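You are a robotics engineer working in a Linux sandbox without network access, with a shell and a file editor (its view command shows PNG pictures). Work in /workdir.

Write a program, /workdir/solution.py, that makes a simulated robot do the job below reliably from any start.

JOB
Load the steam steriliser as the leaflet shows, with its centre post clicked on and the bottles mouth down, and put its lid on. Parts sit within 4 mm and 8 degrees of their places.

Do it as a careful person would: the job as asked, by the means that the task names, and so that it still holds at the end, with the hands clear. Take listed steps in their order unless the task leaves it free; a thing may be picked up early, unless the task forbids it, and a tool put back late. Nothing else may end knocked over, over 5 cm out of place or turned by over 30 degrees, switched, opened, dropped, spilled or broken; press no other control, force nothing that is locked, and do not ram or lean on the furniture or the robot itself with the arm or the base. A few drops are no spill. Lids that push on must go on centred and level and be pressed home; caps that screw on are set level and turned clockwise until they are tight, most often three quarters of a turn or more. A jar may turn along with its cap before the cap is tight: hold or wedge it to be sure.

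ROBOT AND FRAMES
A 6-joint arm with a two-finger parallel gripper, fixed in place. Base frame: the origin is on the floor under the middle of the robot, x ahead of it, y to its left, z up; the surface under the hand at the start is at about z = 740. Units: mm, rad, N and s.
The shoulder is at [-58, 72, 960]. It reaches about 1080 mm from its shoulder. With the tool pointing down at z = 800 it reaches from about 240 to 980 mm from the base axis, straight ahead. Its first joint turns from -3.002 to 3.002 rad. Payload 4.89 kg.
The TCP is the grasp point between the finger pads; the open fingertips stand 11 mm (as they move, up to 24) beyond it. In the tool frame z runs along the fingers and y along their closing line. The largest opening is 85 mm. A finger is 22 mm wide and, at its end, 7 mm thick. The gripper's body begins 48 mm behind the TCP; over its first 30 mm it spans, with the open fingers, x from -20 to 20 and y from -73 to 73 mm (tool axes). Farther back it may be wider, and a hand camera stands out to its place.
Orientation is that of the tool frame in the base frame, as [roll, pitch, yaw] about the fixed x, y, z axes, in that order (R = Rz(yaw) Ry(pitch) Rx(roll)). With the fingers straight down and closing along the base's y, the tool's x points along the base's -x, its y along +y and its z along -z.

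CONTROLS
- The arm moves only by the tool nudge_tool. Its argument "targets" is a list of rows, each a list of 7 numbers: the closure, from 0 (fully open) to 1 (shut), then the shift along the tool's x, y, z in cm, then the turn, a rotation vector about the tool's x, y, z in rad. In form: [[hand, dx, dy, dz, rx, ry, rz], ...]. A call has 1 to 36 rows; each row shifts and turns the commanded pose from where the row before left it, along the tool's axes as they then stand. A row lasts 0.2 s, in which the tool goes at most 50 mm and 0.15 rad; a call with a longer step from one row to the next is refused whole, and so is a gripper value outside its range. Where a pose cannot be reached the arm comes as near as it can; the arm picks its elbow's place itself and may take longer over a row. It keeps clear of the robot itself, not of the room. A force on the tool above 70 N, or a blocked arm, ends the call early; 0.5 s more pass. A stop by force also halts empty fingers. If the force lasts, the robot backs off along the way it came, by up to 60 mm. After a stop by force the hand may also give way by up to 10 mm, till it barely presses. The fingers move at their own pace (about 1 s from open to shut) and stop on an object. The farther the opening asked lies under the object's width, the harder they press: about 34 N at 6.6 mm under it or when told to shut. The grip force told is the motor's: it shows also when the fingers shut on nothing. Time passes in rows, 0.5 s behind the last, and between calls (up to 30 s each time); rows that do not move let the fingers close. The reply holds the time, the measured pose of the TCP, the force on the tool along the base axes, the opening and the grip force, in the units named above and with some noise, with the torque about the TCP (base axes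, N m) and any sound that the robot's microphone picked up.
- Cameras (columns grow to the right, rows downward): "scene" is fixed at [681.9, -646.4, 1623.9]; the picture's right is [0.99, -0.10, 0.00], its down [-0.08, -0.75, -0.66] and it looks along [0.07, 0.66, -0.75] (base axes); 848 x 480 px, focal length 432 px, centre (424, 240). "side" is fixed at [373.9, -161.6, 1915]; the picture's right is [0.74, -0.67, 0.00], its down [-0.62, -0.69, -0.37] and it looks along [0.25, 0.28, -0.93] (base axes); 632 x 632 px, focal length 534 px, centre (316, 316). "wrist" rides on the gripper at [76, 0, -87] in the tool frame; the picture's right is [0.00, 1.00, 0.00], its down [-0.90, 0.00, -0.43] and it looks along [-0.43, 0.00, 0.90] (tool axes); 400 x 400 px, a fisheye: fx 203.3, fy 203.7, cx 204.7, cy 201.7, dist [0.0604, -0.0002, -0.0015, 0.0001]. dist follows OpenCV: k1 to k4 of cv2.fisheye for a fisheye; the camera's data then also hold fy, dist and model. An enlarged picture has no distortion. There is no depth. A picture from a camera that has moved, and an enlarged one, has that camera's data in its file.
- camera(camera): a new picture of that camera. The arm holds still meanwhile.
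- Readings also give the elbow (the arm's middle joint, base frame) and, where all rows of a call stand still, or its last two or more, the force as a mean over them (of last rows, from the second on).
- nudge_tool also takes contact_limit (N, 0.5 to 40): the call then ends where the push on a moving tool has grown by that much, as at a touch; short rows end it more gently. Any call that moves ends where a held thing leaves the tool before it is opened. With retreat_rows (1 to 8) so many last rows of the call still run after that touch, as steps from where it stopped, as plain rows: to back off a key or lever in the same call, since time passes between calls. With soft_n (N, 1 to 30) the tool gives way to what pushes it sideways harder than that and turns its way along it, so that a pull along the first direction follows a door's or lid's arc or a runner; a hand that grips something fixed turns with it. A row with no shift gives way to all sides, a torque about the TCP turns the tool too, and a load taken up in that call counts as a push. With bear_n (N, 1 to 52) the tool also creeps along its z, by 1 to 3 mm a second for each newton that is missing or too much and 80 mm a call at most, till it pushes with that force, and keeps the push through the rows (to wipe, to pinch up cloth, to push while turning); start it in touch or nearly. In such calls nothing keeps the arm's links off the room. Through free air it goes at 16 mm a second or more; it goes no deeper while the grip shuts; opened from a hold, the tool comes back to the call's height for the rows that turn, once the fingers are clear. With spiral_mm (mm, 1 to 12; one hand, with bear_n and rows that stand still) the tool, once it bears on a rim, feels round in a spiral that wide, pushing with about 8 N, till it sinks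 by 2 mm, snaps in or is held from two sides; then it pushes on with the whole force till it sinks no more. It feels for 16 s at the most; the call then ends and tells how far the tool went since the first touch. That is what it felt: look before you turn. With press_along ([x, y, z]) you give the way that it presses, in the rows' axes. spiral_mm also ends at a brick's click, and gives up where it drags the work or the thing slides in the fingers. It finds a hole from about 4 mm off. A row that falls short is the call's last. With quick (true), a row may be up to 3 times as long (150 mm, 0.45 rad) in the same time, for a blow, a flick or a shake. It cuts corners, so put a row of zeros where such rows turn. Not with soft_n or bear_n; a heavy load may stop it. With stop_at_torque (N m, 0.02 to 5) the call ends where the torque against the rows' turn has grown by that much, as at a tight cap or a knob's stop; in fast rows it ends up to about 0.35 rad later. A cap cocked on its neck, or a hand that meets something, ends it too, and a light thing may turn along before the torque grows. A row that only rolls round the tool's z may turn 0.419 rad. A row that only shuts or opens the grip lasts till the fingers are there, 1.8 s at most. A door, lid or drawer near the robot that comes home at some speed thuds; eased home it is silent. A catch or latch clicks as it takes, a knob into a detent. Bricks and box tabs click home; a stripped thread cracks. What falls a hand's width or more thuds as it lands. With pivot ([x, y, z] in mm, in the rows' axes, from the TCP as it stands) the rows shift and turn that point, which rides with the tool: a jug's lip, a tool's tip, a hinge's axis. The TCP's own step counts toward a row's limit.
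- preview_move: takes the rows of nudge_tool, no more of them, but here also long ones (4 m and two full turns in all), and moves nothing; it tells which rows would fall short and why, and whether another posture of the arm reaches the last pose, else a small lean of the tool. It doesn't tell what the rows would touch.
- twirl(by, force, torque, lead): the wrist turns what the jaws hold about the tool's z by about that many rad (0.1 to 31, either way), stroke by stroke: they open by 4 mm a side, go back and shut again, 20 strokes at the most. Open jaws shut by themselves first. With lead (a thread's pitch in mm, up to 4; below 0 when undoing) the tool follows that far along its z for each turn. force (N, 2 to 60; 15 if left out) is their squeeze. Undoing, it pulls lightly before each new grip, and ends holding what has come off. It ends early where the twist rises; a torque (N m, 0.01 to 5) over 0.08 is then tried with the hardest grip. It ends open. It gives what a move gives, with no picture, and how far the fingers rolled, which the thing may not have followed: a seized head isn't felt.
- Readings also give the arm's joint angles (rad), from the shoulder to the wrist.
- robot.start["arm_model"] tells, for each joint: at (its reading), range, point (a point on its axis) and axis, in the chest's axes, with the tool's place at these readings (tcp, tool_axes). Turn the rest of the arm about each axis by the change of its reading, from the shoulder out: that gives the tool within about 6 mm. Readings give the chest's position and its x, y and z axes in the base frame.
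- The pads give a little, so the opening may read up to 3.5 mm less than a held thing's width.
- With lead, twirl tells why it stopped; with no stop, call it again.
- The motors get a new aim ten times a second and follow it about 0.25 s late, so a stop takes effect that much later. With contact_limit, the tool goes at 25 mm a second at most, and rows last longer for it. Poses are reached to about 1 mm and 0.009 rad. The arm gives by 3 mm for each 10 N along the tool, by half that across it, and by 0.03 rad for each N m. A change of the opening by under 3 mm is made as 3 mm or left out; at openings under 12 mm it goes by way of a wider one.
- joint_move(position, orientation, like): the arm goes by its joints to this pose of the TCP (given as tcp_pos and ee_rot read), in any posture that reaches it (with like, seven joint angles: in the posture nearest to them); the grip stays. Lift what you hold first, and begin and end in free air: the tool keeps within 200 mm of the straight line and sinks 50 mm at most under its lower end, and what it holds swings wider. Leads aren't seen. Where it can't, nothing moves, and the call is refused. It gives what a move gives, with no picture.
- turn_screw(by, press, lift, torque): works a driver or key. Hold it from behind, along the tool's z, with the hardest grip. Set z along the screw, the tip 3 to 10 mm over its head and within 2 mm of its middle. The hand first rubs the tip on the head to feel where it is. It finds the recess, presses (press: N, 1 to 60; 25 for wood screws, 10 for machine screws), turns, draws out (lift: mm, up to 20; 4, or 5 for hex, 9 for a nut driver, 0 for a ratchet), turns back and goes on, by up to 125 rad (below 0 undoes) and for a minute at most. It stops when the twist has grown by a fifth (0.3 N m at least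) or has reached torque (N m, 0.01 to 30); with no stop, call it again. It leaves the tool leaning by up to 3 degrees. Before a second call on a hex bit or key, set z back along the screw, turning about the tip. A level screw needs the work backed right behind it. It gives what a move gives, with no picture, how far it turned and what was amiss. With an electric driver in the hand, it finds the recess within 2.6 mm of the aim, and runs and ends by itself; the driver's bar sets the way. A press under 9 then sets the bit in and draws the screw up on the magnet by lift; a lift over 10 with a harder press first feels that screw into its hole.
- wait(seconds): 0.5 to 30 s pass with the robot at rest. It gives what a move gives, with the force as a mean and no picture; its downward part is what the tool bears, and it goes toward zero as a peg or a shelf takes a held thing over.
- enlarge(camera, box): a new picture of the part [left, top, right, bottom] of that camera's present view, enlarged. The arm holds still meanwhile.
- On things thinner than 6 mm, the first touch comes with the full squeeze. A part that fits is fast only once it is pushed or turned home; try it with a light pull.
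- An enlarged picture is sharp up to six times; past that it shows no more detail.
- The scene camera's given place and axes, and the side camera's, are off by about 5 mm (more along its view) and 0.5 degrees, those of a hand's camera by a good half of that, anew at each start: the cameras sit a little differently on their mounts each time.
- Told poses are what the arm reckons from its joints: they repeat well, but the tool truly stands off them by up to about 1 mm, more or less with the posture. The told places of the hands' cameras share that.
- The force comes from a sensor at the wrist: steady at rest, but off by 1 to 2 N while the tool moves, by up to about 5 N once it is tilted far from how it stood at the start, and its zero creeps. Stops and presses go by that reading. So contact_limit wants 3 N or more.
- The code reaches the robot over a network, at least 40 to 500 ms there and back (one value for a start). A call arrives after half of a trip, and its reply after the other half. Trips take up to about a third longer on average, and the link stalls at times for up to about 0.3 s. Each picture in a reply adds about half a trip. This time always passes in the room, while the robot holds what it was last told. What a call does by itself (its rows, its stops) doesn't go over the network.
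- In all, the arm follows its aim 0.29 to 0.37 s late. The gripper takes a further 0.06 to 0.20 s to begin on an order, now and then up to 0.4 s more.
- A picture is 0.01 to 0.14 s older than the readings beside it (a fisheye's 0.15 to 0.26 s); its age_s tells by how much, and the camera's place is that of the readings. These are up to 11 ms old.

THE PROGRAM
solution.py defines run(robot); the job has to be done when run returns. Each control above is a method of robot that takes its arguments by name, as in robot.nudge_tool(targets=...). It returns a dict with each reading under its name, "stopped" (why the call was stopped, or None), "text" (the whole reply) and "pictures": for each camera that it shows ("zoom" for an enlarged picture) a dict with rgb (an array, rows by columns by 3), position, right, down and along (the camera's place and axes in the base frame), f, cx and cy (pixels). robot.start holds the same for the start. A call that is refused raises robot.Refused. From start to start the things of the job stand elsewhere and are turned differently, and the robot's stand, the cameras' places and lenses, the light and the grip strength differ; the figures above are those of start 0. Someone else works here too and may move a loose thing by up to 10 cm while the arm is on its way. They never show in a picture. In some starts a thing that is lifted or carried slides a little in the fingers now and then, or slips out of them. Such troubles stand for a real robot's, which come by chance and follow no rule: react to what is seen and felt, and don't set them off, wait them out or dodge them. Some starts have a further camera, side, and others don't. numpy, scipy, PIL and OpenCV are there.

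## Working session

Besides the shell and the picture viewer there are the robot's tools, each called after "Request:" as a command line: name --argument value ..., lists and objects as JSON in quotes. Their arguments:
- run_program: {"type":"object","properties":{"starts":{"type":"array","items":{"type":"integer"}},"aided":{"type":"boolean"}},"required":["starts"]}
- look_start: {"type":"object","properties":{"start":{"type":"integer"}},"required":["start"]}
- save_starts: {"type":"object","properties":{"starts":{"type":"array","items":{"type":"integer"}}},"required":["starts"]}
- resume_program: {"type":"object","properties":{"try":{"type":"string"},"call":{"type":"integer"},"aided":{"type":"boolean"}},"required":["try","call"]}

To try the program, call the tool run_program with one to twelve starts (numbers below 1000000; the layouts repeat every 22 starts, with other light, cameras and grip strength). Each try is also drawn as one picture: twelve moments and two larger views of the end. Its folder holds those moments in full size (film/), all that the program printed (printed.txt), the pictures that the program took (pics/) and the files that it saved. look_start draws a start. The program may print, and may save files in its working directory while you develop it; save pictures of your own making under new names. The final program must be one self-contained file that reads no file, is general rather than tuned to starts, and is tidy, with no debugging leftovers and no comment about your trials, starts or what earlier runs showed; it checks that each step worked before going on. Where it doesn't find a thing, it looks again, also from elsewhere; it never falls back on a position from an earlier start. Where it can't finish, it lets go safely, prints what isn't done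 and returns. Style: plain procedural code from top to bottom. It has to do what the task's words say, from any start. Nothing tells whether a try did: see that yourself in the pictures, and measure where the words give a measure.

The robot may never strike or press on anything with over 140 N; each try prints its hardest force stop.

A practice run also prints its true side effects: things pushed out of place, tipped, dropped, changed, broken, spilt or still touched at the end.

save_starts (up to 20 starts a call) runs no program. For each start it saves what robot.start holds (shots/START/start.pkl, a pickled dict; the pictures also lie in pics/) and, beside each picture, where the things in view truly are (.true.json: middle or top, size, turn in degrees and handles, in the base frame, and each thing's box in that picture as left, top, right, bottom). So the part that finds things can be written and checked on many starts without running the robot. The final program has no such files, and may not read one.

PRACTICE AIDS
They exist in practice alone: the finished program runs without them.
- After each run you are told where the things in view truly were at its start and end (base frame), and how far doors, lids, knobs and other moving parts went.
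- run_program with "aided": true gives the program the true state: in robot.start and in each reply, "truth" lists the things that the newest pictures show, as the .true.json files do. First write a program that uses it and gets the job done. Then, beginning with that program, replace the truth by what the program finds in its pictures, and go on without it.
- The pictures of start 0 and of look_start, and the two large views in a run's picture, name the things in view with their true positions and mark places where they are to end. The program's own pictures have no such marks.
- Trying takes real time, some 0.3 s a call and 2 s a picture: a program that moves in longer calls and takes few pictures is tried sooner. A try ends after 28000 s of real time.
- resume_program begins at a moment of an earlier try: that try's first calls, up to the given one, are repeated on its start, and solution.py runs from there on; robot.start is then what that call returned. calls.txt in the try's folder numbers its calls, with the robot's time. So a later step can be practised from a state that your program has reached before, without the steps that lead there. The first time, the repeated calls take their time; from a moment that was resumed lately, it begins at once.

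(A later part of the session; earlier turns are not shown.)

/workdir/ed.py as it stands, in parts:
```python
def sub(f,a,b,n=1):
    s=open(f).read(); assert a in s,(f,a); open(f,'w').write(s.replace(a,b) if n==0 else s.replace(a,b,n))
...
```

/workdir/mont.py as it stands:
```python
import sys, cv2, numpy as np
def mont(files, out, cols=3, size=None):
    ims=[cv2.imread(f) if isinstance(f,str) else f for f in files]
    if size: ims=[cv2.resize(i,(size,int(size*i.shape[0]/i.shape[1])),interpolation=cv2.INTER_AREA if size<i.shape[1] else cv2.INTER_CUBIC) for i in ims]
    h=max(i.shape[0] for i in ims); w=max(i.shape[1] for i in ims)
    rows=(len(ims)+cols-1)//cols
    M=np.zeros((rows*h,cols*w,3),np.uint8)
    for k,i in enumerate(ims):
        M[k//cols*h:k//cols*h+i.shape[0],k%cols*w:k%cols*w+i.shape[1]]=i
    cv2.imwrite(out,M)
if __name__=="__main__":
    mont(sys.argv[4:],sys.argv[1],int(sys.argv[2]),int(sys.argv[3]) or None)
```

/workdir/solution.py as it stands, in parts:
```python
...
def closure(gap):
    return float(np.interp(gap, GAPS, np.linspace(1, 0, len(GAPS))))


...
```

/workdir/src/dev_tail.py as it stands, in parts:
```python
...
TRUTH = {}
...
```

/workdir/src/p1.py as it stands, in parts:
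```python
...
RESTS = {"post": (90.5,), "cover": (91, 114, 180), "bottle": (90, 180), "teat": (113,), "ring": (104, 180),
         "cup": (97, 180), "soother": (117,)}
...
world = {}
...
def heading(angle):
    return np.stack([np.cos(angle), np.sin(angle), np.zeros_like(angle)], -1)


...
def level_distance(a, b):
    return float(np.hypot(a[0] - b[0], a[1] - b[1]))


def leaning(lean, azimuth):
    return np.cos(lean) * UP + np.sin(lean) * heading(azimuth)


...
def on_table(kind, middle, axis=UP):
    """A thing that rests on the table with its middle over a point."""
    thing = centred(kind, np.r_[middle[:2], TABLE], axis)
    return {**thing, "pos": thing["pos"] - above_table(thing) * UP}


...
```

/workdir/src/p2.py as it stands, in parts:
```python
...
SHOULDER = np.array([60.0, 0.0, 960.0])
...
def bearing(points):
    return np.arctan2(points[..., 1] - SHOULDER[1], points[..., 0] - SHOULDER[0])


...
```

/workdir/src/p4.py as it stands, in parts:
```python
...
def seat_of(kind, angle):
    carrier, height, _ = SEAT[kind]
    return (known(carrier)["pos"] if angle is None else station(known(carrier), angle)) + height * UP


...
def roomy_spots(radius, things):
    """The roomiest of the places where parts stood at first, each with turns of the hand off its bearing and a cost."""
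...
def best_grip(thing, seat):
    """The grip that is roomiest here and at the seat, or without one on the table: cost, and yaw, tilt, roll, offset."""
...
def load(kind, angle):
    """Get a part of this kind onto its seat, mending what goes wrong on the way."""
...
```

```bash
cd /workdir; sed -n 1,330p src/p4.py
```

```text
# ---------------------------------------------------------------- the map of the table

# Rings of wide pictures: distance from the robot, tilt of the hand, bearings about the base in degrees
SURVEYS = (((430, -0.15, (-25, 15, 55)), (540, 0.0, (50, 20, -10, -35)), (680, 0.3, (-38, -15, 8, 31, 54))),
           ((600, 0.15, (68, 42, 18, -3, -25, -48)), (460, -0.05, (-40, -5, 35, 72))),
           ((700, 0.45, (-50, -27, -4, 20, 43, 66)), (430, -0.3, (80, 35, -5, -45))))
SURVEY_HEIGHT = 1230.0


def survey_pose(distance, angle, tilt):
    return within_reach(hand_pose(np.r_[SHOULDER[:2], SURVEY_HEIGHT] + distance * heading(angle), angle, tilt))


def rough_bearing():
    """The direction in which the scene camera shows the teal trays."""
    for attempt in range(3):
        picture = world["robot"].camera(camera="scene")["pictures"]["scene"]
        view = {"eye": np.array(picture["position"]), "f": picture["f"], "centre": np.array([picture["cx"], picture["cy"]]),
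                "axes": np.array([picture["right"], picture["down"], picture["along"]])}
        rgb = cv2.blur(picture["rgb"].astype(np.float32), (3, 3))
        teal = (tint(rgb, "teal") > 0.2) & (np.abs(rgb[..., 1] - rgb[..., 2]) < 0.22 * rgb.max(2))
        places = on_level(view, np.argwhere(cv2.erode(teal.astype(np.uint8), disc(7)))[:, ::-1], TABLE + 10)
        places = places[(np.linalg.norm(places - SHOULDER, axis=1) < 1000) & (places[:, 0] > -100)]
        if len(places) > 100:
            return np.percentile(bearing(places), (5, 95)).mean()
        travel(survey_pose(450, 1.0 - attempt, 0))
    return bearing(world["pose"])


def wide_view():
    return make_view(world["robot"].enlarge(camera="wrist", box=[100, 70, 310, 280])["pictures"]["zoom"])


def survey(rings, middle):
    views = []
    for distance, tilt, angles in rings:
        for angle in middle + np.radians(angles):
            travel(survey_pose(distance, angle, tilt))
            views.append(wide_view())
            keep("survey", views[-1])  #dev
    return views


def add_things(views, kind, count):
    """Put things of a kind that the views show on the map, till it has so many."""
    for thing in recognise(views, kind):
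        apart = all(level_distance(middle_of(thing), middle_of(other)) > max(30, PROFILE[other["kind"]][:, 0].max())
                    for other in world["things"])
        if apart and number_of(kind) < count:
            world["things"].append(thing)


def map_table():
    """Find the leaflet and all the parts. Both trays count as racks until they are seen from close by."""
    wanted = {**COUNT, "rack": 2, "deck": 0}
    middle, views = rough_bearing(), []
    for rings in SURVEYS:
        views += survey(rings, middle)
        world["things"] = []
        add_things(views, "base", 1)
        if world["things"]:
            world.update(centre=known("base")["pos"], leaflet=find_leaflet(views, known("base")))
            middle = bearing(world["centre"])
        for kind, count in wanted.items():
            if number_of(kind) < count:
                add_things(views, kind, count)
        missing = [kind for kind, count in wanted.items() if number_of(kind) < count]
        log("missing", missing, world["leaflet"])  #dev
        if not missing and world["leaflet"]:
            return


def viewpoint(point, height, turn=0.0, back=0.0):
    """A pose about so high over a point and so far back from it, with the yaw about so far off its bearing."""
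    yaws = bearing(point) + np.linspace(-2.6, 2.6, 27)
    poses = np.array([within_reach(hand_pose(point + (height + more) * UP - back * heading(yaw), yaw, back / 450))
                      for more in (0, 50, 100, 160) for yaw in yaws])
    cost = awkwardness([poses], world["reply"]["finger_gap"], world["things"])
    return poses[np.argmin(10 * cost + np.abs(poses[:, 3] - bearing(point) - turn) + poses[:, 2] / 60)]


def inspect_tray(tray, kinds):
    """Tell from close by which of these kinds a tray is, where exactly, and how it is turned; whether that worked."""
    for height, turn in ((130, 0.0), (180, 1.5), (110, -1.5)):
        travel(viewpoint(tray["pos"], height, turn))
        view = look(tray["pos"], 125)
        found = fit_bare_tray(view, tray, kinds)
        keep("tray", view, found)  #dev
        if found:
            tray.update(found)
            return True
    return False


def calibrate(tray):
    """Find how the wrist camera sits on its mount, from a tray's holes as seen from all sides; whether that worked."""
    shots = []
    for height, turn in ((130, 0.0), (200, -0.8), (100, -2.3), (110, 2.3), (220, 1.2)):
        travel(viewpoint(tray["pos"], height, turn))
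        view = look(tray["pos"], 115)
        found = fit_holes(view, tray, 25)
        keep("calibration", view, found)  #dev
        if found and len(found["holes"][0]) > 8:
            shots.append((view, *found["holes"]))
            tray = found
    if len(shots) < 4:
        return False

    def misfit(values):
        holes = tray_holes(np.r_[values[6:8], TABLE], values[8])
        errors = [project(corrected(view, values[:6]), holes[index]) - pixels for view, index, pixels in shots]
        return np.r_[np.concatenate(errors).ravel(), values[:3] / 0.02, values[3:6] / 10]

    fit = least_squares(misfit, np.r_[np.zeros(6), tray["pos"][:2], tray["yaw"]], loss="soft_l1", f_scale=0.5)
    log("calibration", fit.x.round(4), np.percentile(np.abs(fit.fun), (50, 85)).round(2), [len(s[1]) for s in shots])  #dev
    if np.percentile(np.abs(fit.fun), 85) > 1.0:
        return False
    world["mount error"] = fit.x[:6]
    for thing in world["things"]:
        thing.update(fit_on_level([corrected(thing["view"], fit.x[:6])], thing, 10))
    return True


def take_stock():
    """Map the table, calibrate the wrist camera, and tell the rack from the deck."""
    for _ in range(3):
        map_table()
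        trays = sorted(loose("rack"), key=lambda tray: abs(level_distance(tray["pos"], SHOULDER) - 520))
        if len(trays) == 2 and number_of("base") and (world["mount error"].any() or any(map(calibrate, trays))):
            if all(inspect_tray(tray, STATIONS) for tray in trays) and number_of("deck") == 1:
                world["spots"] = [thing["pos"] for thing in loose("bottle")] + [
                    tray["pos"] + 50 * side for tray in trays for side in (0, *heading(np.arange(6) * np.pi / 3))]
                return
    raise Trouble("the base and its trays can't be made out")


def search(place):
    """Look at a place from three sides and bring the map up to date round it; the views."""
    over_base = level_distance(place, world["centre"]) < 125
    top = max([TABLE + 20] + [middle_of(thing)[2] for thing in world["things"] if over_base and "placed" in thing])
    place, views = np.r_[place[:2], top], []
    set_gap(OPEN)
    for turn in (0, 1.9, -1.9):
        travel(viewpoint(place, 250, turn, 90))
        views.append(look(place, 190))
        keep("search", views[-1])  #dev
    for thing in [thing for kind in COUNT for thing in loose(kind) if level_distance(middle_of(thing), place) < 150]:
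        found = refit(views, thing)
        log("   refit", thing["kind"], (found["pos"] - thing["pos"]).round(1), round(found["support"], 2), round(found["seen"], 2))  #dev
        if found["support"] > 0.55:
            thing.update(found)
        elif found["seen"] > 0.6:
            world["things"] = others(thing)
    for kind, count in COUNT.items():
        while number_of(kind) < count:
            found = rediscover(views, kind, place)
            if not found:
                break
            world["things"].append(found)
            log("found", kind, middle_of(found).round(), round(np.degrees(lean_of(found))), round(above_table(found)))  #dev
            check(found)  #dev
    return views


def find_again(kind):
    """Search where the map is in doubt, and then all over the table till no part of this kind is missing."""
    searched = [] if world["doubt"] is None else [world["doubt"]]
    views = search(world["doubt"]) if searched else []
    world["doubt"] = None
    for rings in ((), *SURVEYS):
        for sought in ("base", kind):
            if number_of(sought) < COUNT[sought]:
                views = survey(rings, bearing(world["centre"])) or views
                for point in leads(views, sought, world["centre"], 800)[:3] if views else []:
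                    if number_of(sought) < COUNT[sought] and all(level_distance(point, place) > 50 for place in searched):
                        searched.append(point)
                        search(point)


# ---------------------------------------------------------------- choosing grips

# How high on a standing part the fingertips grip, and how wide it is there
GRIP = {"rack": (8, 19.4), "deck": (8.5, 26), "lid": (187, 33.2), "post": (60, 22), "cover": (8, 53.4),
        "bottle": (72, 53.6), "teat": (4, 29.2), "ring": (2.5, 53), "cup": (8, 35.3), "soother": (13.5, 23)}
# The same for the middle of the pads on a fallen part, which leans by more than FALLEN
FALLEN_GRIP = {"post": (68, 22), "cover": (14, 53.4), "bottle": (62, 53.6), "teat": (4, 38), "ring": (8, 53),
               "cup": (6, 38.8), "soother": (12, 42)}
FALLEN, UPRIGHT = 0.7, 0.12
THIN = ("cover", "bottle", "teat", "cup")  # these are squeezed by 8 mm, the others with full force
# What a part goes on, how high on it, and from how much higher it is lowered
SEAT = {"rack": ("base", 50, 34), "post": ("rack", 4, 42), "cover": ("rack", 4, 32), "bottle": ("rack", 4, 62),
        "deck": ("rack", 116, 62), "teat": ("deck", 20, 33), "ring": ("deck", 5.5, 68), "cup": ("deck", 4, 34),
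        "soother": ("deck", 4, 28), "lid": ("base", 52, 195)}
PRESSED = ("post", "lid")
APPROACH = 65.0
MARGIN = 13.0  # by which the fingers open wider than a part


def hold_of(thing):
    return FALLEN_GRIP[thing["kind"]] if lean_of(thing) > FALLEN and thing["kind"] in RESTS else GRIP[thing["kind"]]


def grip_pose(thing, yaw, tilt, roll, offset):
    """The pose in which the pads lie on both sides of a thing's axis, so far along it from the usual place."""
    height, width = hold_of(thing)
    pose = hand_pose(np.zeros(3), yaw, tilt, roll)
    axes = hand_axes(pose)
    anchor = thing["pos"] + thing["axis"] * (height + offset)
    if lean_of(thing) < FALLEN:
        sine, _, cosine = -axes @ thing["axis"]
        across, depth = 5.5 * np.clip(sine / 0.4, -1, 1), 3 + 3 * abs(sine)
        anchor += thing["axis"] * (FINGER_HALF_WIDTH * abs(sine) - across * sine + depth * cosine)
    else:
        corner = np.abs(axes[:2, 2]) @ [FINGER_HALF_WIDTH, width / 2 + 13]
        across, depth = 0.0, np.clip((anchor[2] - TABLE - 2.5 - corner) / -axes[2, 2], 3, 11)
    pose[:3] = anchor - [across, 0, fingertip(width) - depth] @ axes
    return pose


def as_held(thing, pos, axes):
    """A thing as the fingers of a tool at pos will hold it; they centre it."""
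    held = in_tool(thing, pos, axes)
    return {**held, "pos": held["pos"] * [1, 0, 1], "axis": unit(held["axis"] * [1, 0, 1]), "width": hold_of(thing)[1],
            "pick-ups": thing.get("pick-ups", 0) + 1}


def upright_tilt(held):
    """The tilt of the hand at which the held thing is upright."""
    return np.arctan2(-held["axis"][0], -held["axis"][2])


def seat_of(kind, angle):
    carrier, height, _ = SEAT[kind]
    return (known(carrier)["pos"] if angle is None else station(known(carrier), angle)) + height * UP


def seating_pose(held, seat, yaw):
    """The pose that stands the held thing upright on a seat."""
    pose = hand_pose(seat, yaw, upright_tilt(held))
    pose[:3] -= held["pos"] @ hand_axes(pose)
    return pose


def best_seating(held, seat, things):
    """The roomiest way to set the held thing on a seat: cost and pose."""
    kind, ahead = held["kind"], bearing(seat)
    yaws = ahead + np.radians(np.arange(-195, 196, 7.5))
    if kind == "deck":
        turn = known("rack")["yaw"] - in_room(held, seat, hand_axes(seating_pose(held, seat, 0.0)))["yaw"]
        yaws = ahead + wrap(turn - ahead, 2 * np.pi / 3) + np.arange(-1, 2) * 2 * np.pi / 3
    poses = np.array([seating_pose(held, seat, yaw) for yaw in yaws])
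    stops = [poses, raised(poses, 20), raised(poses, SEAT[kind][2]), backed(poses, 30), backed(poses, APPROACH)]
    cost = awkwardness(stops, held["width"] + 10, things) + 0.05 * np.abs(yaws - ahead)
    return cost.min(), poses[cost.argmin()]


def resting_pose(held, spot, yaw, lean):
    """The pose that brings the held thing down over a spot at a lean, till it or a finger nearly touches the table."""
    pose = hand_pose(np.zeros(3), yaw, upright_tilt(held) - np.sign(upright_tilt(held)) * lean)
    axes = hand_axes(pose)
    pose[:3] = on_table(held["kind"], spot, held["axis"] @ axes)["pos"] - held["pos"] @ axes
    pose[2] = max(pose[2], TABLE + 3.5 + np.abs(axes[::2, 2]) @ [FINGER_HALF_WIDTH, fingertip(held["width"])])
    return pose


def roomy_spots(radius, things):
    """The roomiest of the places where parts stood at first, each with turns of the hand off its bearing and a cost."""
    spots = np.array(world["spots"])
    free = np.min([np.linalg.norm((spots - middle_of(thing))[:, :2], axis=1) - spread(thing) for thing in things], 0)
    free = (np.minimum(free, leaflet_distance(spots)) if world["leaflet"] else free) - radius
    return [(spots[i], turn, 20 / free[i] + 0.1 * abs(turn)) for i in np.argsort(-free)[:7] if free[i] > 8
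            for turn in np.radians(np.arange(-180, 181, 30))]


def best_rest(held, things):
    """The roomiest way to put the held thing on the table, so that it will stand if that can be: cost and pose.

    A ring may be let go from a little higher, which gives the hand room to turn it over.
    """
    kind, profile = held["kind"], PROFILE[held["kind"]]
    rights_itself = 0.8 * np.arctan(2 * profile[1, 0] / profile[-1, 1]) if kind in RESTS else 0.1
    rests = [] if kind == "post" else [(lean, 0, 2 * lean) for lean in np.arange(0, rights_itself, 0.12)]
    if kind == "ring":
        rests += [(rights_itself, height, height / 5) for height in (20, 30, 40)]
    elif kind in RESTS:
        rests.append((np.radians(RESTS[kind][0]), 0, 0 if kind == "post" else 6 * held["pick-ups"] ** 2))
    ways = roomy_spots(spread({"kind": kind, "axis": leaning(rests[-1][0], 0.0)}), things)
    best = (np.inf, None)
    for lean, height, price in rests:
        if ways and price < best[0]:
            poses = raised(np.array([resting_pose(held, spot, bearing(spot) + turn, lean) for spot, turn, _ in ways]), height)
            cost = awkwardness([poses, raised(poses, 25), backed(poses, 30), backed(poses, APPROACH)], held["width"] + 10, things)
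            cost += [price + more + abs(np.sin(turn)) * (lean > 1.5) for _, turn, more in ways]
            if cost.min() < best[0]:
                best = (cost.min(), poses[cost.argmin()])
    return best


def grip_choices(thing):
    """Ways to grip a thing, the plainest first: cost, yaws, and the tilt, roll and offset."""
    ahead, lean = bearing(thing["pos"]), lean_of(thing)
    any_yaw = ahead + np.radians(np.arange(-195, 196, 15))
    if lean < UPRIGHT:
        return [(3 * size, any_yaw, (tilt, 0, 0)) for size in np.arange(0, 1.25, 0.15) for tilt in {size, -size}]
    azimuth = ahead + wrap(np.arctan2(*thing["axis"][1::-1]) - ahead)
    rolls = (0, -0.2, 0.2, -0.4, 0.4) if abs(lean - np.pi / 2) < 0.05 else (0,)
    offsets = (0, -19, 19) if thing["kind"] in ("post", "bottle") else (0,)
    choices = []
    for side, tilt, roll, offset in itertools.product((1, -1), np.arange(-1.35, 1, 0.15), rolls, offsets):
        yaws = any_yaw if lean > np.pi - UPRIGHT else azimuth + np.pi * np.array((-2, 0, 2) if side > 0 else (-1, 1))
        price = 1.2 * (tilt + side * lean / 2) ** 2 + 4 * abs(roll) + abs(offset) / 40
        choices.append((price, yaws, (tilt, roll, offset)))
    return sorted(choices, key=lambda choice: choice[0])


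def closes_well(thing, pose):
    """Whether the fingers close on the intended place of a thing, and on nothing wider."""
    centres, radii, _ = hand_balls(hold_of(thing)[1])
    return (solid_distance(thing["kind"], thing["pos"], thing["axis"], pose[:3] + centres @ hand_axes(pose)) - radii).min() > -2


def best_grip(thing, seat):
    """The grip that is roomiest here and at the seat, or without one on the table: cost, and yaw, tilt, roll, offset."""
    best = (np.inf, None)
    for price, yaws, rest in grip_choices(thing):
        if price >= best[0]:
            break
        poses = np.array([grip_pose(thing, yaw, *rest) for yaw in yaws])
```

```bash
cd /workdir; sed -n 331,660p src/p4.py; cat src/dev_tail.py; cat t28.py; cat build.py ed.py
```

```text
        if not closes_well(thing, poses[0]):
            continue
        stops = [poses, backed(poses, 30), backed(poses, APPROACH), raised(poses, 30)]
        cost = awkwardness(stops, hold_of(thing)[1] + MARGIN, world["things"])
        cost += price + 0.05 * np.abs(yaws - bearing(thing["pos"]))
        total, pose = cost.min(), poses[cost.argmin()]
        if total < best[0]:
            held = as_held(thing, pose[:3], hand_axes(pose))
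            total += (best_rest(held, others(thing)) if seat is None else best_seating(held, seat, others(thing)))[0]
        if total < best[0]:
            best = (total, (pose[3], *rest))
    return best


def any_pinch(thing):
    """The roomiest way to pinch a thing at all, however it lies: the pose and the opening; None if there is none."""
    points, best = surface_points(thing) - middle_of(thing), (np.inf, None)
    for yaw in bearing(thing["pos"]) + np.radians(np.arange(-180, 181, 15)):
        gap = min(np.ptp(points @ heading(yaw + np.pi / 2)) + 8, OPEN)
        poses = np.array([hand_pose(middle_of(thing), yaw, tilt) for tilt in np.arange(-0.9, 1, 0.15)])
        poses = backed(poses, fingertip(gap) - 5)
        corners = poses[:, 2] - np.abs(hand_axes(poses)[:, ::2, 2]) @ [FINGER_HALF_WIDTH, fingertip(gap - 25)]
        poses[:, 2] += np.maximum(TABLE + above_table(thing) + 2.5 - corners, 0)
        cost = awkwardness([poses, backed(poses, 30), backed(poses, APPROACH), raised(poses, 30)], gap, world["things"])
        cost += np.abs(poses[:, 4]) + gap / 30
        if cost.min() < best[0]:
            best = (cost.min(), (poses[cost.argmin()], gap))
    return best[1]


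# ---------------------------------------------------------------- picking up and setting down

def sight(thing, reach):
    """A thing fitted to a fresh picture; None if it isn't within reach of its place."""
    view = look(middle_of(thing), size_of(thing) + 2 * reach + 5)
    if "yaw" in thing:
        found = fit_holes(view, thing, reach)
        keep("sight", view, found)  #dev
        return found
    found = fit_on_level([view], thing, reach)
    keep("sight", view, found)  #dev
    log("  sight", thing["kind"], (found["pos"] - thing["pos"]).round(1), round(found["support"], 2), round(found["seen"], 2))  #dev
    return found if found["support"] > 0.55 and found["seen"] > 0.3 else None


def pick_up(thing, grip, just_seen):
    kind, width = thing["kind"], hold_of(thing)[1]
    set_gap(width + MARGIN)
    travel(backed(grip_pose(thing, *grip), APPROACH))
    found = sight(thing, 8) or just_seen and thing
    if not found:
        world.update(things=others(thing), doubt=middle_of(thing))
        raise Trouble(f"the {kind} isn't where it was")
    turn = wrap(np.arctan2(*found["axis"][1::-1]) - np.arctan2(*thing["axis"][1::-1])) if abs(thing["axis"][2]) < 0.98 else 0
    thing.update(found)
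    check(thing)  #dev
    pose = grip_pose(thing, grip[0] + turn, *grip[1:])
    shift(backed(pose, APPROACH - 15))
    gripped = feel(pose) < 2.5
    if gripped:
        shift(pose)
        gripped = width - 10 < set_gap(width - (8 if kind in THIN else 20)) < width + 4 and has_grip()
    log("  gripped", kind, gripped, world["reply"]["finger_gap"], world["reply"]["finger_force"], (world["pose"] - pose)[:3].round(1))  #dev
    if not gripped:
        world["failures"].append(pose)
        world["doubt"] = middle_of(thing)
        set_gap(width + MARGIN)
        shift(backed(pose, APPROACH))
        raise Trouble(f"the fingers didn't get hold of the {kind}")
    world.update(held=as_held(thing, *world["tool"]), things=others(thing), clicked=False)
    shift(raised(pose, 30 if above_table(thing) < 20 else SEAT[kind][2]), 6)


def let_go():
    """Open the fingers and draw them back; the thing as it was left."""
    thing = in_room(world["held"], *world["tool"])
    world.update(held=None, things=world["things"] + [thing])
    set_gap(thing["width"] + 10)
    shift(backed(world["pose"], APPROACH), 8)
    return thing


def lay_down(pose):
    """Lower the held thing onto the table at a pose; the thing as it was left."""
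    if pose is None:
        raise Trouble(f"there is no room to put the {world['held']['kind']} down")
    log("  aside", pose.round(2), round(np.degrees(lean_of(in_room(world["held"], pose[:3], hand_axes(pose))))))  #dev
    travel(raised(pose, 25))
    feel(raised(pose, -2))
    return let_go()


def put_aside():
    """Put the held thing down at a roomy place on the table."""
    thing = lay_down(best_rest(world["held"], world["things"])[1])
    thing.update(on_table(thing["kind"], middle_of(thing), thing["axis"] if lean_of(thing) > 1.5 else UP))


def fetch_out(thing):
    """Pinch a thing that lies too cramped for a proper grip, and lay it down as it is where there is room."""
    world["doubt"] = middle_of(thing)
    pinch = any_pinch(thing)
    log("  pinch", pinch)  #dev
    if pinch is None:
        raise Trouble(f"the fingers have no room round the {thing['kind']}")
    pose, gap = pinch
    set_gap(gap)
    travel(backed(pose, APPROACH))
    feel(pose)
    world["failures"].append(pose)
    if set_gap(0) < 6:
        set_gap(gap)
        shift(backed(pose, APPROACH))
        raise Trouble(f"the fingers didn't get hold of the {thing['kind']}")
    held = {**in_tool(thing, *world["tool"]), "width": world["reply"]["finger_gap"], "pick-ups": 1}
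    world.update(held=held, things=others(thing))
    shift(raised(pose, 30), 6)
    ways = [(hand_pose(np.r_[spot[:2], pose[2] - above_table(thing)], bearing(spot) + turn, pose[4]), cost)
            for spot, turn, cost in roomy_spots(spread(thing), world["things"])]
    poses = np.array([pose] + [way for way, _ in ways])
    cost = awkwardness([poses, raised(poses, 25), backed(poses, APPROACH)], gap, world["things"])
    world["doubt"] = middle_of(lay_down(poses[np.argmin(cost + np.r_[100, [more for _, more in ways]])]))


def press(force, depth):
    """Push down up to a force, by so much at most or till something clicks, and ease off; the push reached."""
    start, rest, down = world["pose"][2], send([[0] * 6] * 3)["mean force"][2], world["tool"][1] @ -UP
    for _ in range(30):
        push = send([[*0.2 * down, 0, 0, 0]] + [[0] * 6] * 3)["mean force"][2] - rest
        log("   press", round(world["pose"][2] - start, 1), round(push, 1))  #dev
        if world["clicked"] or push > force or start - world["pose"][2] > depth:
            break
    send([[*-max(push, 0) / 25 * down, 0, 0, 0]] + [[0] * 6] * 2)
    world["aim"] = world["tool"]
    return push


def feel_round(radius):
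    """Bear down lightly and circle till the held thing sinks; if it doesn't, go back."""
    start = world["pose"]
    reply = send([[0] * 6] * 3, bear_n=10, spiral_mm=radius, press_along=list(world["tool"][1] @ -UP))
    log("  spiral", reply["stopped"], reply["force"])  #dev
    if world["pose"][2] > start[2] - 3:
        follow(straight(world["pose"], start, 2))


def set_down(angle, again):
    """Lower the held thing onto its seat by touch, let go, and look at it.

    It touches a little early if it has slid in the fingers, but also if it has caught on an edge.
    """
    kind = world["held"]["kind"]
    carrier, lift = known(SEAT[kind][0]), SEAT[kind][2]
    yaw = best_seating(world["held"], seat_of(kind, angle), world["things"])[1][3]
    travel(raised(seating_pose(world["held"], seat_of(kind, angle), yaw), lift))
    if "yaw" in carrier and kind != "deck":
        view = look(carrier["pos"], 110)
        found = fit_holes(view, carrier, 8)
        keep("carrier", view, found)  #dev
        log("  carrier", found and ((found["pos"] - carrier["pos"]).round(1), round(wrap(found["yaw"] - carrier["yaw"]), 3), len(found["holes"][0])))  #dev
        carrier.update(found or {})
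    seat = seat_of(kind, angle)
    pose = seating_pose(world["held"], seat, yaw)
    shift(raised(pose, lift - 6))
    feel(raised(pose, -5))
    log("  short", (world["pose"] - pose).round(2))  #dev
    if world["pose"][2] - pose[2] > (15 if kind in PRESSED else 3.5 if again else 8):
        feel_round(7 if kind == "post" else 4)
        log("  short", (world["pose"] - pose).round(2))  #dev
    if kind in PRESSED:
        world["clicked"] &= kind == "post"
        press(20, world["pose"][2] - pose[2] + 4)
    high = world["pose"][2] - pose[2]
    if high > 18:
        world["failures"].append(pose)
        shift(raised(pose, lift))
        raise Trouble(f"the {kind} doesn't go down onto its place")
    thing = let_go()
    thing.update(pos=np.r_[thing["pos"][:2], seat[2]], axis=UP)
    if kind == "post":
        thing["pos"] = seat
        return
    found = sight(thing, 5)
    thing.update(found or {})
    log("  placed", kind, round(high, 1), (thing["pos"] - seat).round(1))  #dev
    check(thing)  #dev
    if not found or abs(high) > 3.5 or not is_seated(thing, seat):
        world["doubt"] = middle_of(thing)


def is_seated(thing, seat):
    if thing["kind"] in STATIONS and "yaw" not in thing:
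        return False
    if thing["kind"] == "deck" and abs(wrap(thing["yaw"] - known("rack")["yaw"], 2 * np.pi / 3)) > 0.055:
        return False
    return level_distance(thing["pos"], seat) < 3.5 and abs(thing["pos"][2] - seat[2]) < 4 and lean_of(thing) < UPRIGHT


def latch(post):
    """Press on the post's tip, unless it has clicked on already; whether it is home."""
    if world["clicked"]:
        return True
    set_gap(0)
    top = hand_pose(post["pos"] + (PROFILE["post"][-1, 1] + fingertip(0)) * UP, bearing(post["pos"]))
    travel(raised(top, 30))
    feel(raised(top, -5))
    push = press(40, world["pose"][2] - top[2] + 6)
    home = world["clicked"] or (push > 40 and abs(world["pose"][2] - top[2]) < 3)
    shift(raised(top, 30))
    return home


def inspect_base():
    base = known("base")
    travel(viewpoint(base["pos"] + 76 * heading(bearing(base["pos"])), 260))
    found = sight(base, 8)
    if not found:
        world["doubt"] = base["pos"]
        raise Trouble("the base isn't where it was")
    base.update(found)
    world["centre"] = base["pos"]
    check(base)  #dev


def move_part(kind, angle, just_seen):
    """Take a loose part of a kind to its seat, or else to a place on the table from which that can be done.

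    One that lies amiss in the steriliser goes first, otherwise the handiest.
    """
    seat = seat_of(kind, angle)
    amiss = [thing for thing in loose(kind) if level_distance(middle_of(thing), world["centre"]) < 108]
    things = amiss or loose(kind)
    ready = [thing for thing in things
             if kind == "post" or lean_of(thing) < UPRIGHT and (kind not in STATIONS or "yaw" in thing)]
    cost, grip, thing = min([(*best_grip(thing, seat), thing) for thing in ready], key=lambda plan: plan[0],
                            default=(np.inf, None, None))
    direct = grip is not None and (kind != "post" or cost < 3 or "pick-ups" in thing)
    if not direct:
        cost, grip, thing = min([(*best_grip(thing, None), thing) for thing in things], key=lambda plan: plan[0])
    log(kind, angle, "direct" if direct else "aside", round(cost, 1), grip is not None and np.round(grip, 2), world["reply"]["t"])  #dev
    if grip is None:
        fetch_out(thing)
        return
    pick_up(thing, grip, just_seen)
    if direct:
        set_down(angle, bool(amiss))
    else:
        put_aside()


def load(kind, angle):
    """Get a part of this kind onto its seat, mending what goes wrong on the way."""
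    for _ in range(12):
        try:
            if world["held"]:
                put_aside()
            unsure = world["doubt"] is not None or not loose(kind)
            if unsure:
                find_again(kind)
            if not loose(kind) or not number_of("base"):
                break
            for thing in loose(kind):
                if kind in STATIONS and (unsure or "yaw" not in thing) and lean_of(thing) < UPRIGHT:
                    inspect_tray(thing, [kind])
                if is_seated(thing, seat_of(kind, angle)):
                    if kind == "post" and not latch(thing):
                        world.update(things=others(thing), doubt=middle_of(thing))
                        raise Trouble("the post didn't click on")
                    thing["placed"] = known("base")["placed"] = True
                    return
            if kind == "rack":
                inspect_base()
            move_part(kind, angle, unsure)
        except Trouble as trouble:
            print(f"{trouble}; trying again")
    raise Trouble(f"the {kind} can't be " + ("got onto its place" if loose(kind) else "found"))


def withdraw():
    """Put down what is still held, and take the hand clear."""
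    try:
        if world["held"]:
            put_aside()
        travel(within_reach(raised(world["pose"], 60)))
    except Trouble as trouble:
        print(trouble)
        if world["held"]:
            feel(raised(world["pose"], -above_table(in_room(world["held"], *world["tool"]))))
            let_go()


STEPS = ([("rack", None), ("post", None)] + [("cover", angle) for angle in STATIONS["rack"]["mound"]]
         + [("bottle", angle) for angle in STATIONS["rack"]["peg"]] + [("deck", None)]
         + [(kind, angle) for kind in ("teat", "ring") for angle in STATIONS["deck"]["plinth"]]
         + [("cup", angle) for angle in STATIONS["deck"]["boss"]]
         + [("soother", angle) for angle in STATIONS["deck"]["socket"]] + [("lid", None)])


def begin(robot):
    lens = robot.start["pictures"]["wrist"]
    world.update({"robot": robot, "lens": lens, "cast": colour_cast(lens["rgb"]), "mount error": np.zeros(6), "closure": 0.0,
                  "held": None, "things": [], "leaflet": None, "doubt": None, "clicked": False, "failures": []})
    take_reading(robot.start)
    pos, axes = world["aim"] = world["tool"]
    world["mount"] = axes @ (lens["position"] - pos), np.array([lens["right"], lens["down"], lens["along"]]) @ axes.T


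def run(robot):
    begin(robot)
    steps = list(STEPS)
    try:
        take_stock()
        while steps:
            load(*steps[0])
            steps.pop(0)
        print("The steriliser is loaded and its lid is on.")
    except Trouble as trouble:
        print(f"Giving up: {trouble}. Not done:", ", ".join(kind for kind, _ in steps))
    withdraw()


import pickle, traceback, time
KEPT = []
TRUTH = {}
def log(*a): print(*a)
def notes(r):
    usual = ("t:", "tcp_pos", "ee_rot", "force:", "mean force", "moment", "finger_", "joint angles", "elbow", "joints allow", "chest")
    extra = [l for l in r["text"].splitlines() if not l.startswith(usual)]
    extra = [l.split("; the commanded")[0] for l in extra if "as much as was asked" not in l]
    if extra: print("  NOTE", r["t"], "; ".join(extra)[:160])
def keep(tag, view, thing=None):
    v = {**view, "rgb": cv2.imencode(".png", view["rgb"].round().astype(np.uint8))[1]}
    strip = lambda t: t and {k: x for k, x in t.items() if k != "view"}
    KEPT.append({"tag": tag, "view": v, "thing": strip(thing), "t": world["reply"]["t"], "tool": world["tool"], "gap": world["reply"]["finger_gap"],
                 "held": strip(world["held"]), "things": [strip(t) for t in world["things"]], "truth": TRUTH.get("now"), "leaflet": world["leaflet"], "step": TRUTH.get("step")})
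def check(thing):
    t = TRUTH.get("now")
    if not t: return
    c = thing["pos"] + thing["axis"] * max(PROFILE[n][:, 1].max() for n, _ in solids({**thing, **({"yaw": 0} if thing["kind"] in STATIONS else {})})) / 2
    m = [x for x in t if x["name"].split()[-1] == thing["kind"]]
    if m:
        x = min(m, key=lambda x: np.linalg.norm(np.array(x["centre"]) - c))
        print("  truth-err", thing["kind"], (c - x["centre"]).round(1), x.get("size"))
class Spy:
    def __init__(self, robot): self.r, self.start, self.Refused = robot, robot.start, robot.Refused
    def __getattr__(self, name):
        def call(**k):
            out = getattr(self.r, name)(**k)
            if "pictures" in out and out["pictures"] and "truth" in out:
                t = out["truth"]; TRUTH["now"] = t["things"] if isinstance(t, dict) else t
            return out
        return call
_run = run
def run(robot):
    np.set_printoptions(suppress=True, linewidth=200)
    import builtins, io
    buf = io.StringIO(); real = builtins.print
    globals()["print"] = lambda *a, **k: real(*a, file=buf)
    try:
        _run(Spy(robot))
    except Exception:
        print("CRASH", traceback.format_exc())
    finally:
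        print("cpu", round(time.process_time()), "t", world["reply"]["t"])
        pickle.dump(KEPT, open("kept.pkl", "wb"))
        open("log.txt", "w").write(buf.getvalue())
        real("\n".join(l[:150] for l in buf.getvalue().splitlines() if l.startswith(("the", "The", "Giving", "CRASH", "cpu")))[-400:])
# offline planning for fallen parts near a loaded steriliser
import sys,glob,time,collections; args=sys.argv[1:]; sys.argv=['x']
exec(open('kv.py').read().split("if __name__")[0])
W=pickle.load(open('tmp/w13.pkl','rb')); world.update(W,held=None,reply={'finger_gap':85},failures=[])
base=[t for t in W['things'] if 'placed' in t or t['kind']=='lid']
world['spots']+= [p+50*h for p in world['spots'][2:] for h in heading(np.arange(6)*np.pi/3)]
rng=np.random.default_rng(0)
for kind in args:
  for lean in RESTS[kind]:
    C=collections.Counter(); t0=time.time()
    things0=[t for t in base if kind not in('post','cover','bottle') or t['kind'] in ('base','rack','lid')+(('post','cover') if kind=='bottle' else ('post',) if kind=='cover' else ())]
    for i in range(12):
        while True:
            t=on_table(kind,W['centre']+rng.uniform(125,200 if i<8 else 400)*heading(rng.uniform(0,6.3)),leaning(np.radians(lean),rng.uniform(0,6.3)))
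            pts=surface_points(t); pts=pts[solid_distance(kind,t['pos'],t['axis'],pts)<1]
            if free_space(pts+UP*3,things0).min()>0 and middle_of(t)[0]>250: break
        seq=''
        for step in range(5):
            world['things']=things0+[t]
            cost,grip=best_grip(t,None)
            if grip is None:
                p=any_pinch(t)
                if p is None: seq+='X(%d,%d)'%(level_distance(middle_of(t),W['centre']),leaflet_distance(middle_of(t)[None])[0]); break
                seq+='p'; t=on_table(kind,roomy_spots(spread(t),things0)[0][0],leaning(np.radians(lean),rng.uniform(0,6.3))); continue
            pose=grip_pose(t,*grip); held=as_held(t,pose[:3],hand_axes(pose)); c,rp=best_rest(held,things0)
            t=in_room(held,rp[:3],hand_axes(rp))
            if lean_of(t)<1.5 or kind=='post': seq+='U%d'%(10*round(np.degrees(lean_of(t))/10)); break
            seq+='l'; t={**t,**on_table(kind,middle_of(t),t['axis'])}
        C[seq]+=1
    print(kind,lean,dict(C),'%.0fs'%(time.time()-t0),flush=True)
import sys
s=''.join(open(f'/workdir/src/p{i}.py').read() for i in (1,2,3,4))
if 'final' in sys.argv:
    s=''.join(l for l in s.splitlines(True) if not l.rstrip().endswith('#dev'))
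else:
    s+=open('/workdir/src/dev_tail.py').read()
open('/workdir/solution.py','w').write(s); compile(s,'solution.py','exec'); print(len(s.splitlines()),'lines')
def sub(f,a,b,n=1):
    s=open(f).read(); assert a in s,(f,a); open(f,'w').write(s.replace(a,b) if n==0 else s.replace(a,b,n))
def between(f,a,b,new):
    s=open(f).read(); i=s.index(a); j=s.index(b,i) if b else len(s); open(f,'w').write(s[:i]+new+s[j:])
p1,p2,p3,p4=(f'/workdir/src/p{i}.py' for i in (1,2,3,4))
```

```bash
cd /workdir; cat t29.py; python3 build.py; cat > t30.py <<'E'
# for a fallen part on an empty table: can it be stood up, by azimuth off the bearing and distance
import sys,time; args=sys.argv[1:]; sys.argv=['x']
exec(open('kv.py').read().split("if __name__")[0])
W=pickle.load(open('tmp/w13.pkl','rb')); world.update(W,held=None,reply={'finger_gap':85},failures=[])
base=[t for t in W['things'] if 'placed' in t or t['kind']=='lid']
world['spots']+= [p+50*h for p in world['spots'][2:] for h in heading(np.arange(6)*np.pi/3)]
print([int(level_distance(s,SHOULDER)) for s,_,_ in roomy_spots(30,base)[::13]])
for kind in args:
  lean=RESTS[kind][0]
  for d in (420,560,720):
    out=[]
    for az in range(-180,180,45):
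        b=bearing(W['centre'])-0.75
        t=on_table(kind,SHOULDER+d*heading(b),leaning(np.radians(lean),b+np.radians(az))); t['pick-ups']=5
        world['things']=base+[t]
        cost,grip=best_grip(t,None)
        out.append('%5.1f'%min(cost,99))
    print(kind,d,' '.join(out),flush=True)
E
timeout 550 python3 t30.py soother teat cup
```

```text
import sys,glob,time,collections; args=sys.argv[1:]; sys.argv=['x']
exec(open('kv.py').read().split("if __name__")[0])
W=pickle.load(open('tmp/w13.pkl','rb')); world.update(W,held=None,reply={'finger_gap':85},failures=[])
base=[t for t in W['things'] if 'placed' in t or t['kind']=='lid']
world['spots']+= [p+50*h for p in world['spots'][2:] for h in heading(np.arange(6)*np.pi/3)]
t=on_table(args[0],np.array([488,486,740.]),leaning(np.radians(float(args[1])),float(args[2]))); world['things']=base+[t]
for price,yaws,rest in sorted(grip_choices(t),key=lambda c:c[2][0])[::(2 if float(args[1])>170 else 1)]:
    poses=np.array([grip_pose(t,y,*rest) for y in yaws]); cw=closes_well(t,poses[0])
    c=awkwardness([poses,backed(poses,30),backed(poses,APPROACH),raised(poses,30)],hold_of(t)[1]+MARGIN,world['things']); i=c.argmin()
    o=''
    if np.isfinite(c[i]):
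        held=as_held(t,poses[i,:3],hand_axes(poses[i])); cr,rp=best_rest(held,base)
        o=(round(cr,1),rp is not None and (rp[4].round(2),round(np.degrees(lean_of(in_room(held,rp[:3],hand_axes(rp)))))))
    cl=clearances(poses[i:i+1],hold_of(t)[1]+MARGIN,world['things'])[1][0]
    print(round(price,1),yaws[i].round(1),np.round(rest[0],2),cw,c[i].round(1),cl.min().round(1),cl.argmin(),o)
1773 lines
[432, 481, 419, 647, 750, 466, 514]
soother 420  99.0   1.1   0.7   0.6   0.6   0.6   1.1   0.7
soother 560   0.7   0.7   0.7   0.6   0.7   0.6   1.1   0.7
soother 720   0.7   0.7   0.7   1.2   4.9   1.2   1.1   0.7
teat 420   1.9   0.8   0.4   0.4   0.4   0.4   0.8   0.5
teat 560   0.4   0.4   0.4   0.4   0.4   0.4   0.8   0.4
teat 720   0.4   0.4   0.4   0.9   2.6   0.9   0.8   0.4
cup 420   1.1   0.2   0.2   0.2   0.1   0.2   0.2   0.2
cup 560   0.1   0.1   0.2   0.2   0.1   0.2   0.2   0.1
cup 720   0.1   0.1   0.2   0.3   1.3   0.3   0.2   0.1
```

```bash
cd /workdir; cat >> t30.py <<'E'
E
timeout 550 python3 t30.py bottle cover; python3 - <<'E'
import sys; sys.argv=['x']
exec(open('/workdir/kv.py').read().split("if __name__")[0])
W=pickle.load(open('/workdir/tmp/w13.pkl','rb')); world.update(W,held=None,reply={'finger_gap':85},failures=[])
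base=[t for t in W['things'] if t['kind'] in ('base','rack','lid')]
for d in (420,560,720):
    out=[]
    for az in range(-180,180,30):
        b=bearing(W['centre'])-0.75
        t=on_table('post',SHOULDER+d*heading(b),leaning(np.radians(90.5),b+np.radians(az)))
        world['things']=base+[t]
        cost,grip=best_grip(t,seat_of('post',None))
        out.append('%5.1f'%min(cost,99))
    print('post',d,' '.join(out),flush=True)
E
```

```text
[432, 481, 419, 647, 750, 466, 514]
bottle 420   0.4   0.2   0.2   0.2   0.1   0.2   0.2   0.2
bottle 560   0.1   0.2   0.2   0.2   0.1   0.2   0.2   0.2
bottle 720   0.1   0.2   0.2   0.3   0.5   0.3   0.2   0.2
cover 420   0.9   0.2   0.2   0.2   0.1   0.2   0.2   0.2
cover 560   0.1   0.1   0.2   0.2   0.1   0.2   0.2   0.1
cover 720   0.1   0.1   0.2   0.3   1.0   0.3   0.2   0.1
post 420   0.4   0.3   0.1   0.1   0.1   0.0   0.0   0.0   0.1   0.1   0.1   0.3
post 560   0.1   0.1   0.1   0.1   0.1   0.0   0.0   0.0   0.1   0.1   0.1   0.1
post 720   0.1   0.1   0.1   0.1   0.1   0.2   0.2   0.2   0.1   0.1   0.1   0.1
```

```bash
cd /workdir; python3 - <<'E'
from ed import *
sub(p4,"abs(np.sin(turn)) * (lean > 1.5)","abs(np.cos(turn)) * (lean > 1.5)")
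sub(p4,"""    A ring may be let go from a little higher, which gives the hand room to turn it over.""","""    A ring may be let go from a little higher, which gives the hand room to turn it over. What has to lie
    is laid across the arm, where the next grip can stand it up.""")
E
python3 build.py; timeout 570 python3 t28.py soother teat
```

```text
1774 lines
soother 117 {'lU10': 3, 'U10': 5, 'U20': 1, 'pU10': 1, 'lU20': 2} 27s
teat 113 {'lU10': 8, 'U20': 1, 'U10': 3} 32s
```

```bash
cd /workdir; timeout 570 python3 t28.py ring cup
```

```text
ring 104 {'U30': 4, 'U0': 6, 'pU0': 1, 'U40': 1} 9s
ring 180 {'U60': 10, 'pU60': 2} 71s
cup 97 {'U30': 4, 'lU0': 2, 'pU0': 3, 'U0': 1, 'X(380,28)': 1, 'U10': 1} 14s
cup 180 {'lU0': 12} 75s
```

```bash
cd /workdir; cat > src/sab_tail.py <<'E'


# practice only: let go of some parts in mid carry, and go on with the next step when one is lost for good
SAB = {"rng": None, "armed": None, "seen": None}
_Spy = Spy
class Spy(_Spy):
    def __getattr__(self, name):
        inner = _Spy.__getattr__(self, name)
        if name != "nudge_tool": return inner
        def call(**k):
            if SAB["rng"] is None: SAB["rng"] = np.random.default_rng(int(self.start["pictures"]["wrist"]["rgb"].sum()) + SEED)
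            held, rows = world["held"], k["targets"]
            if held and SAB["seen"] is not held and len(k) == 1 and len(rows) > 14:
                SAB["seen"] = held
                if held["pick-ups"] == 1 and not SAB.get(("done", TRUTH.get("step"))) and SAB["rng"].random() < CHANCE.get(held["kind"], 0):
                    SAB[("done", TRUTH.get("step"))] = True
                    cut = int(SAB["rng"].integers(2, len(rows) - 1))
                    print("SABOTAGE", held["kind"], cut, len(rows))
                    gap = closure(min(held["width"] + 25, 85))
                    k = {"targets": rows[:cut] + [[gap] + r[1:] for r in rows[cut:cut + 2]] + [[gap] + [0] * 6] * 4}
            return inner(**k)
        return call
_load = load
def load(kind, angle):
    TRUTH["step"] = (kind, angle); t = world["reply"]["t"]
    try:
        _load(kind, angle)
        if SAB.get(("done", (kind, angle))): print("The", kind, "mended in", round(world["reply"]["t"] - t))
    except Trouble as e:
        print("The step FAILED", e)
        if kind in ("rack", "post", "deck"): raise
E
cat > build.py <<'E'
import sys
s=''.join(open(f'/workdir/src/p{i}.py').read() for i in (1,2,3,4))
if 'final' in sys.argv:
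    s=''.join(l for l in s.splitlines(True) if not l.rstrip().endswith('#dev'))
else:
    s+=open('/workdir/src/dev_tail.py').read()
    if 'sab' in sys.argv:
        s+=open('/workdir/src/sab_tail.py').read()+'SEED=%s\nCHANCE=%s\n'%tuple(sys.argv[-2:])
open('/workdir/solution.py','w').write(s); compile(s,'solution.py','exec'); print(len(s.splitlines()),'lines')
E
python3 - <<'E'
from ed import *
sub('/workdir/src/dev_tail.py','''if l.startswith(("the", "The", "Giving", "CRASH", "cpu")))[-400:])''','''if l.startswith(("The", "Giving", "CRASH", "cpu")))[-500:])''')
E
python3 build.py sab 0 "dict(cover=.3,bottle=.3,teat=.3,ring=.3,cup=.5,soother=.4,post=.3)"; grep -h LOST runs/01[3-7]*/log.txt
```

```text
1807 lines
LOST rack [543. 187. 828.] 87 0.0 34.5
LOST soother [773. 348. 890.] 150 2.7 0.1
LOST teat [454.  67. 830.] 90 20.4 0.1
LOST cover [501. 346. 806.] 66 45.6 0.0
LOST lid [1130.  -56.  770.] 30 13.7 0.1
```

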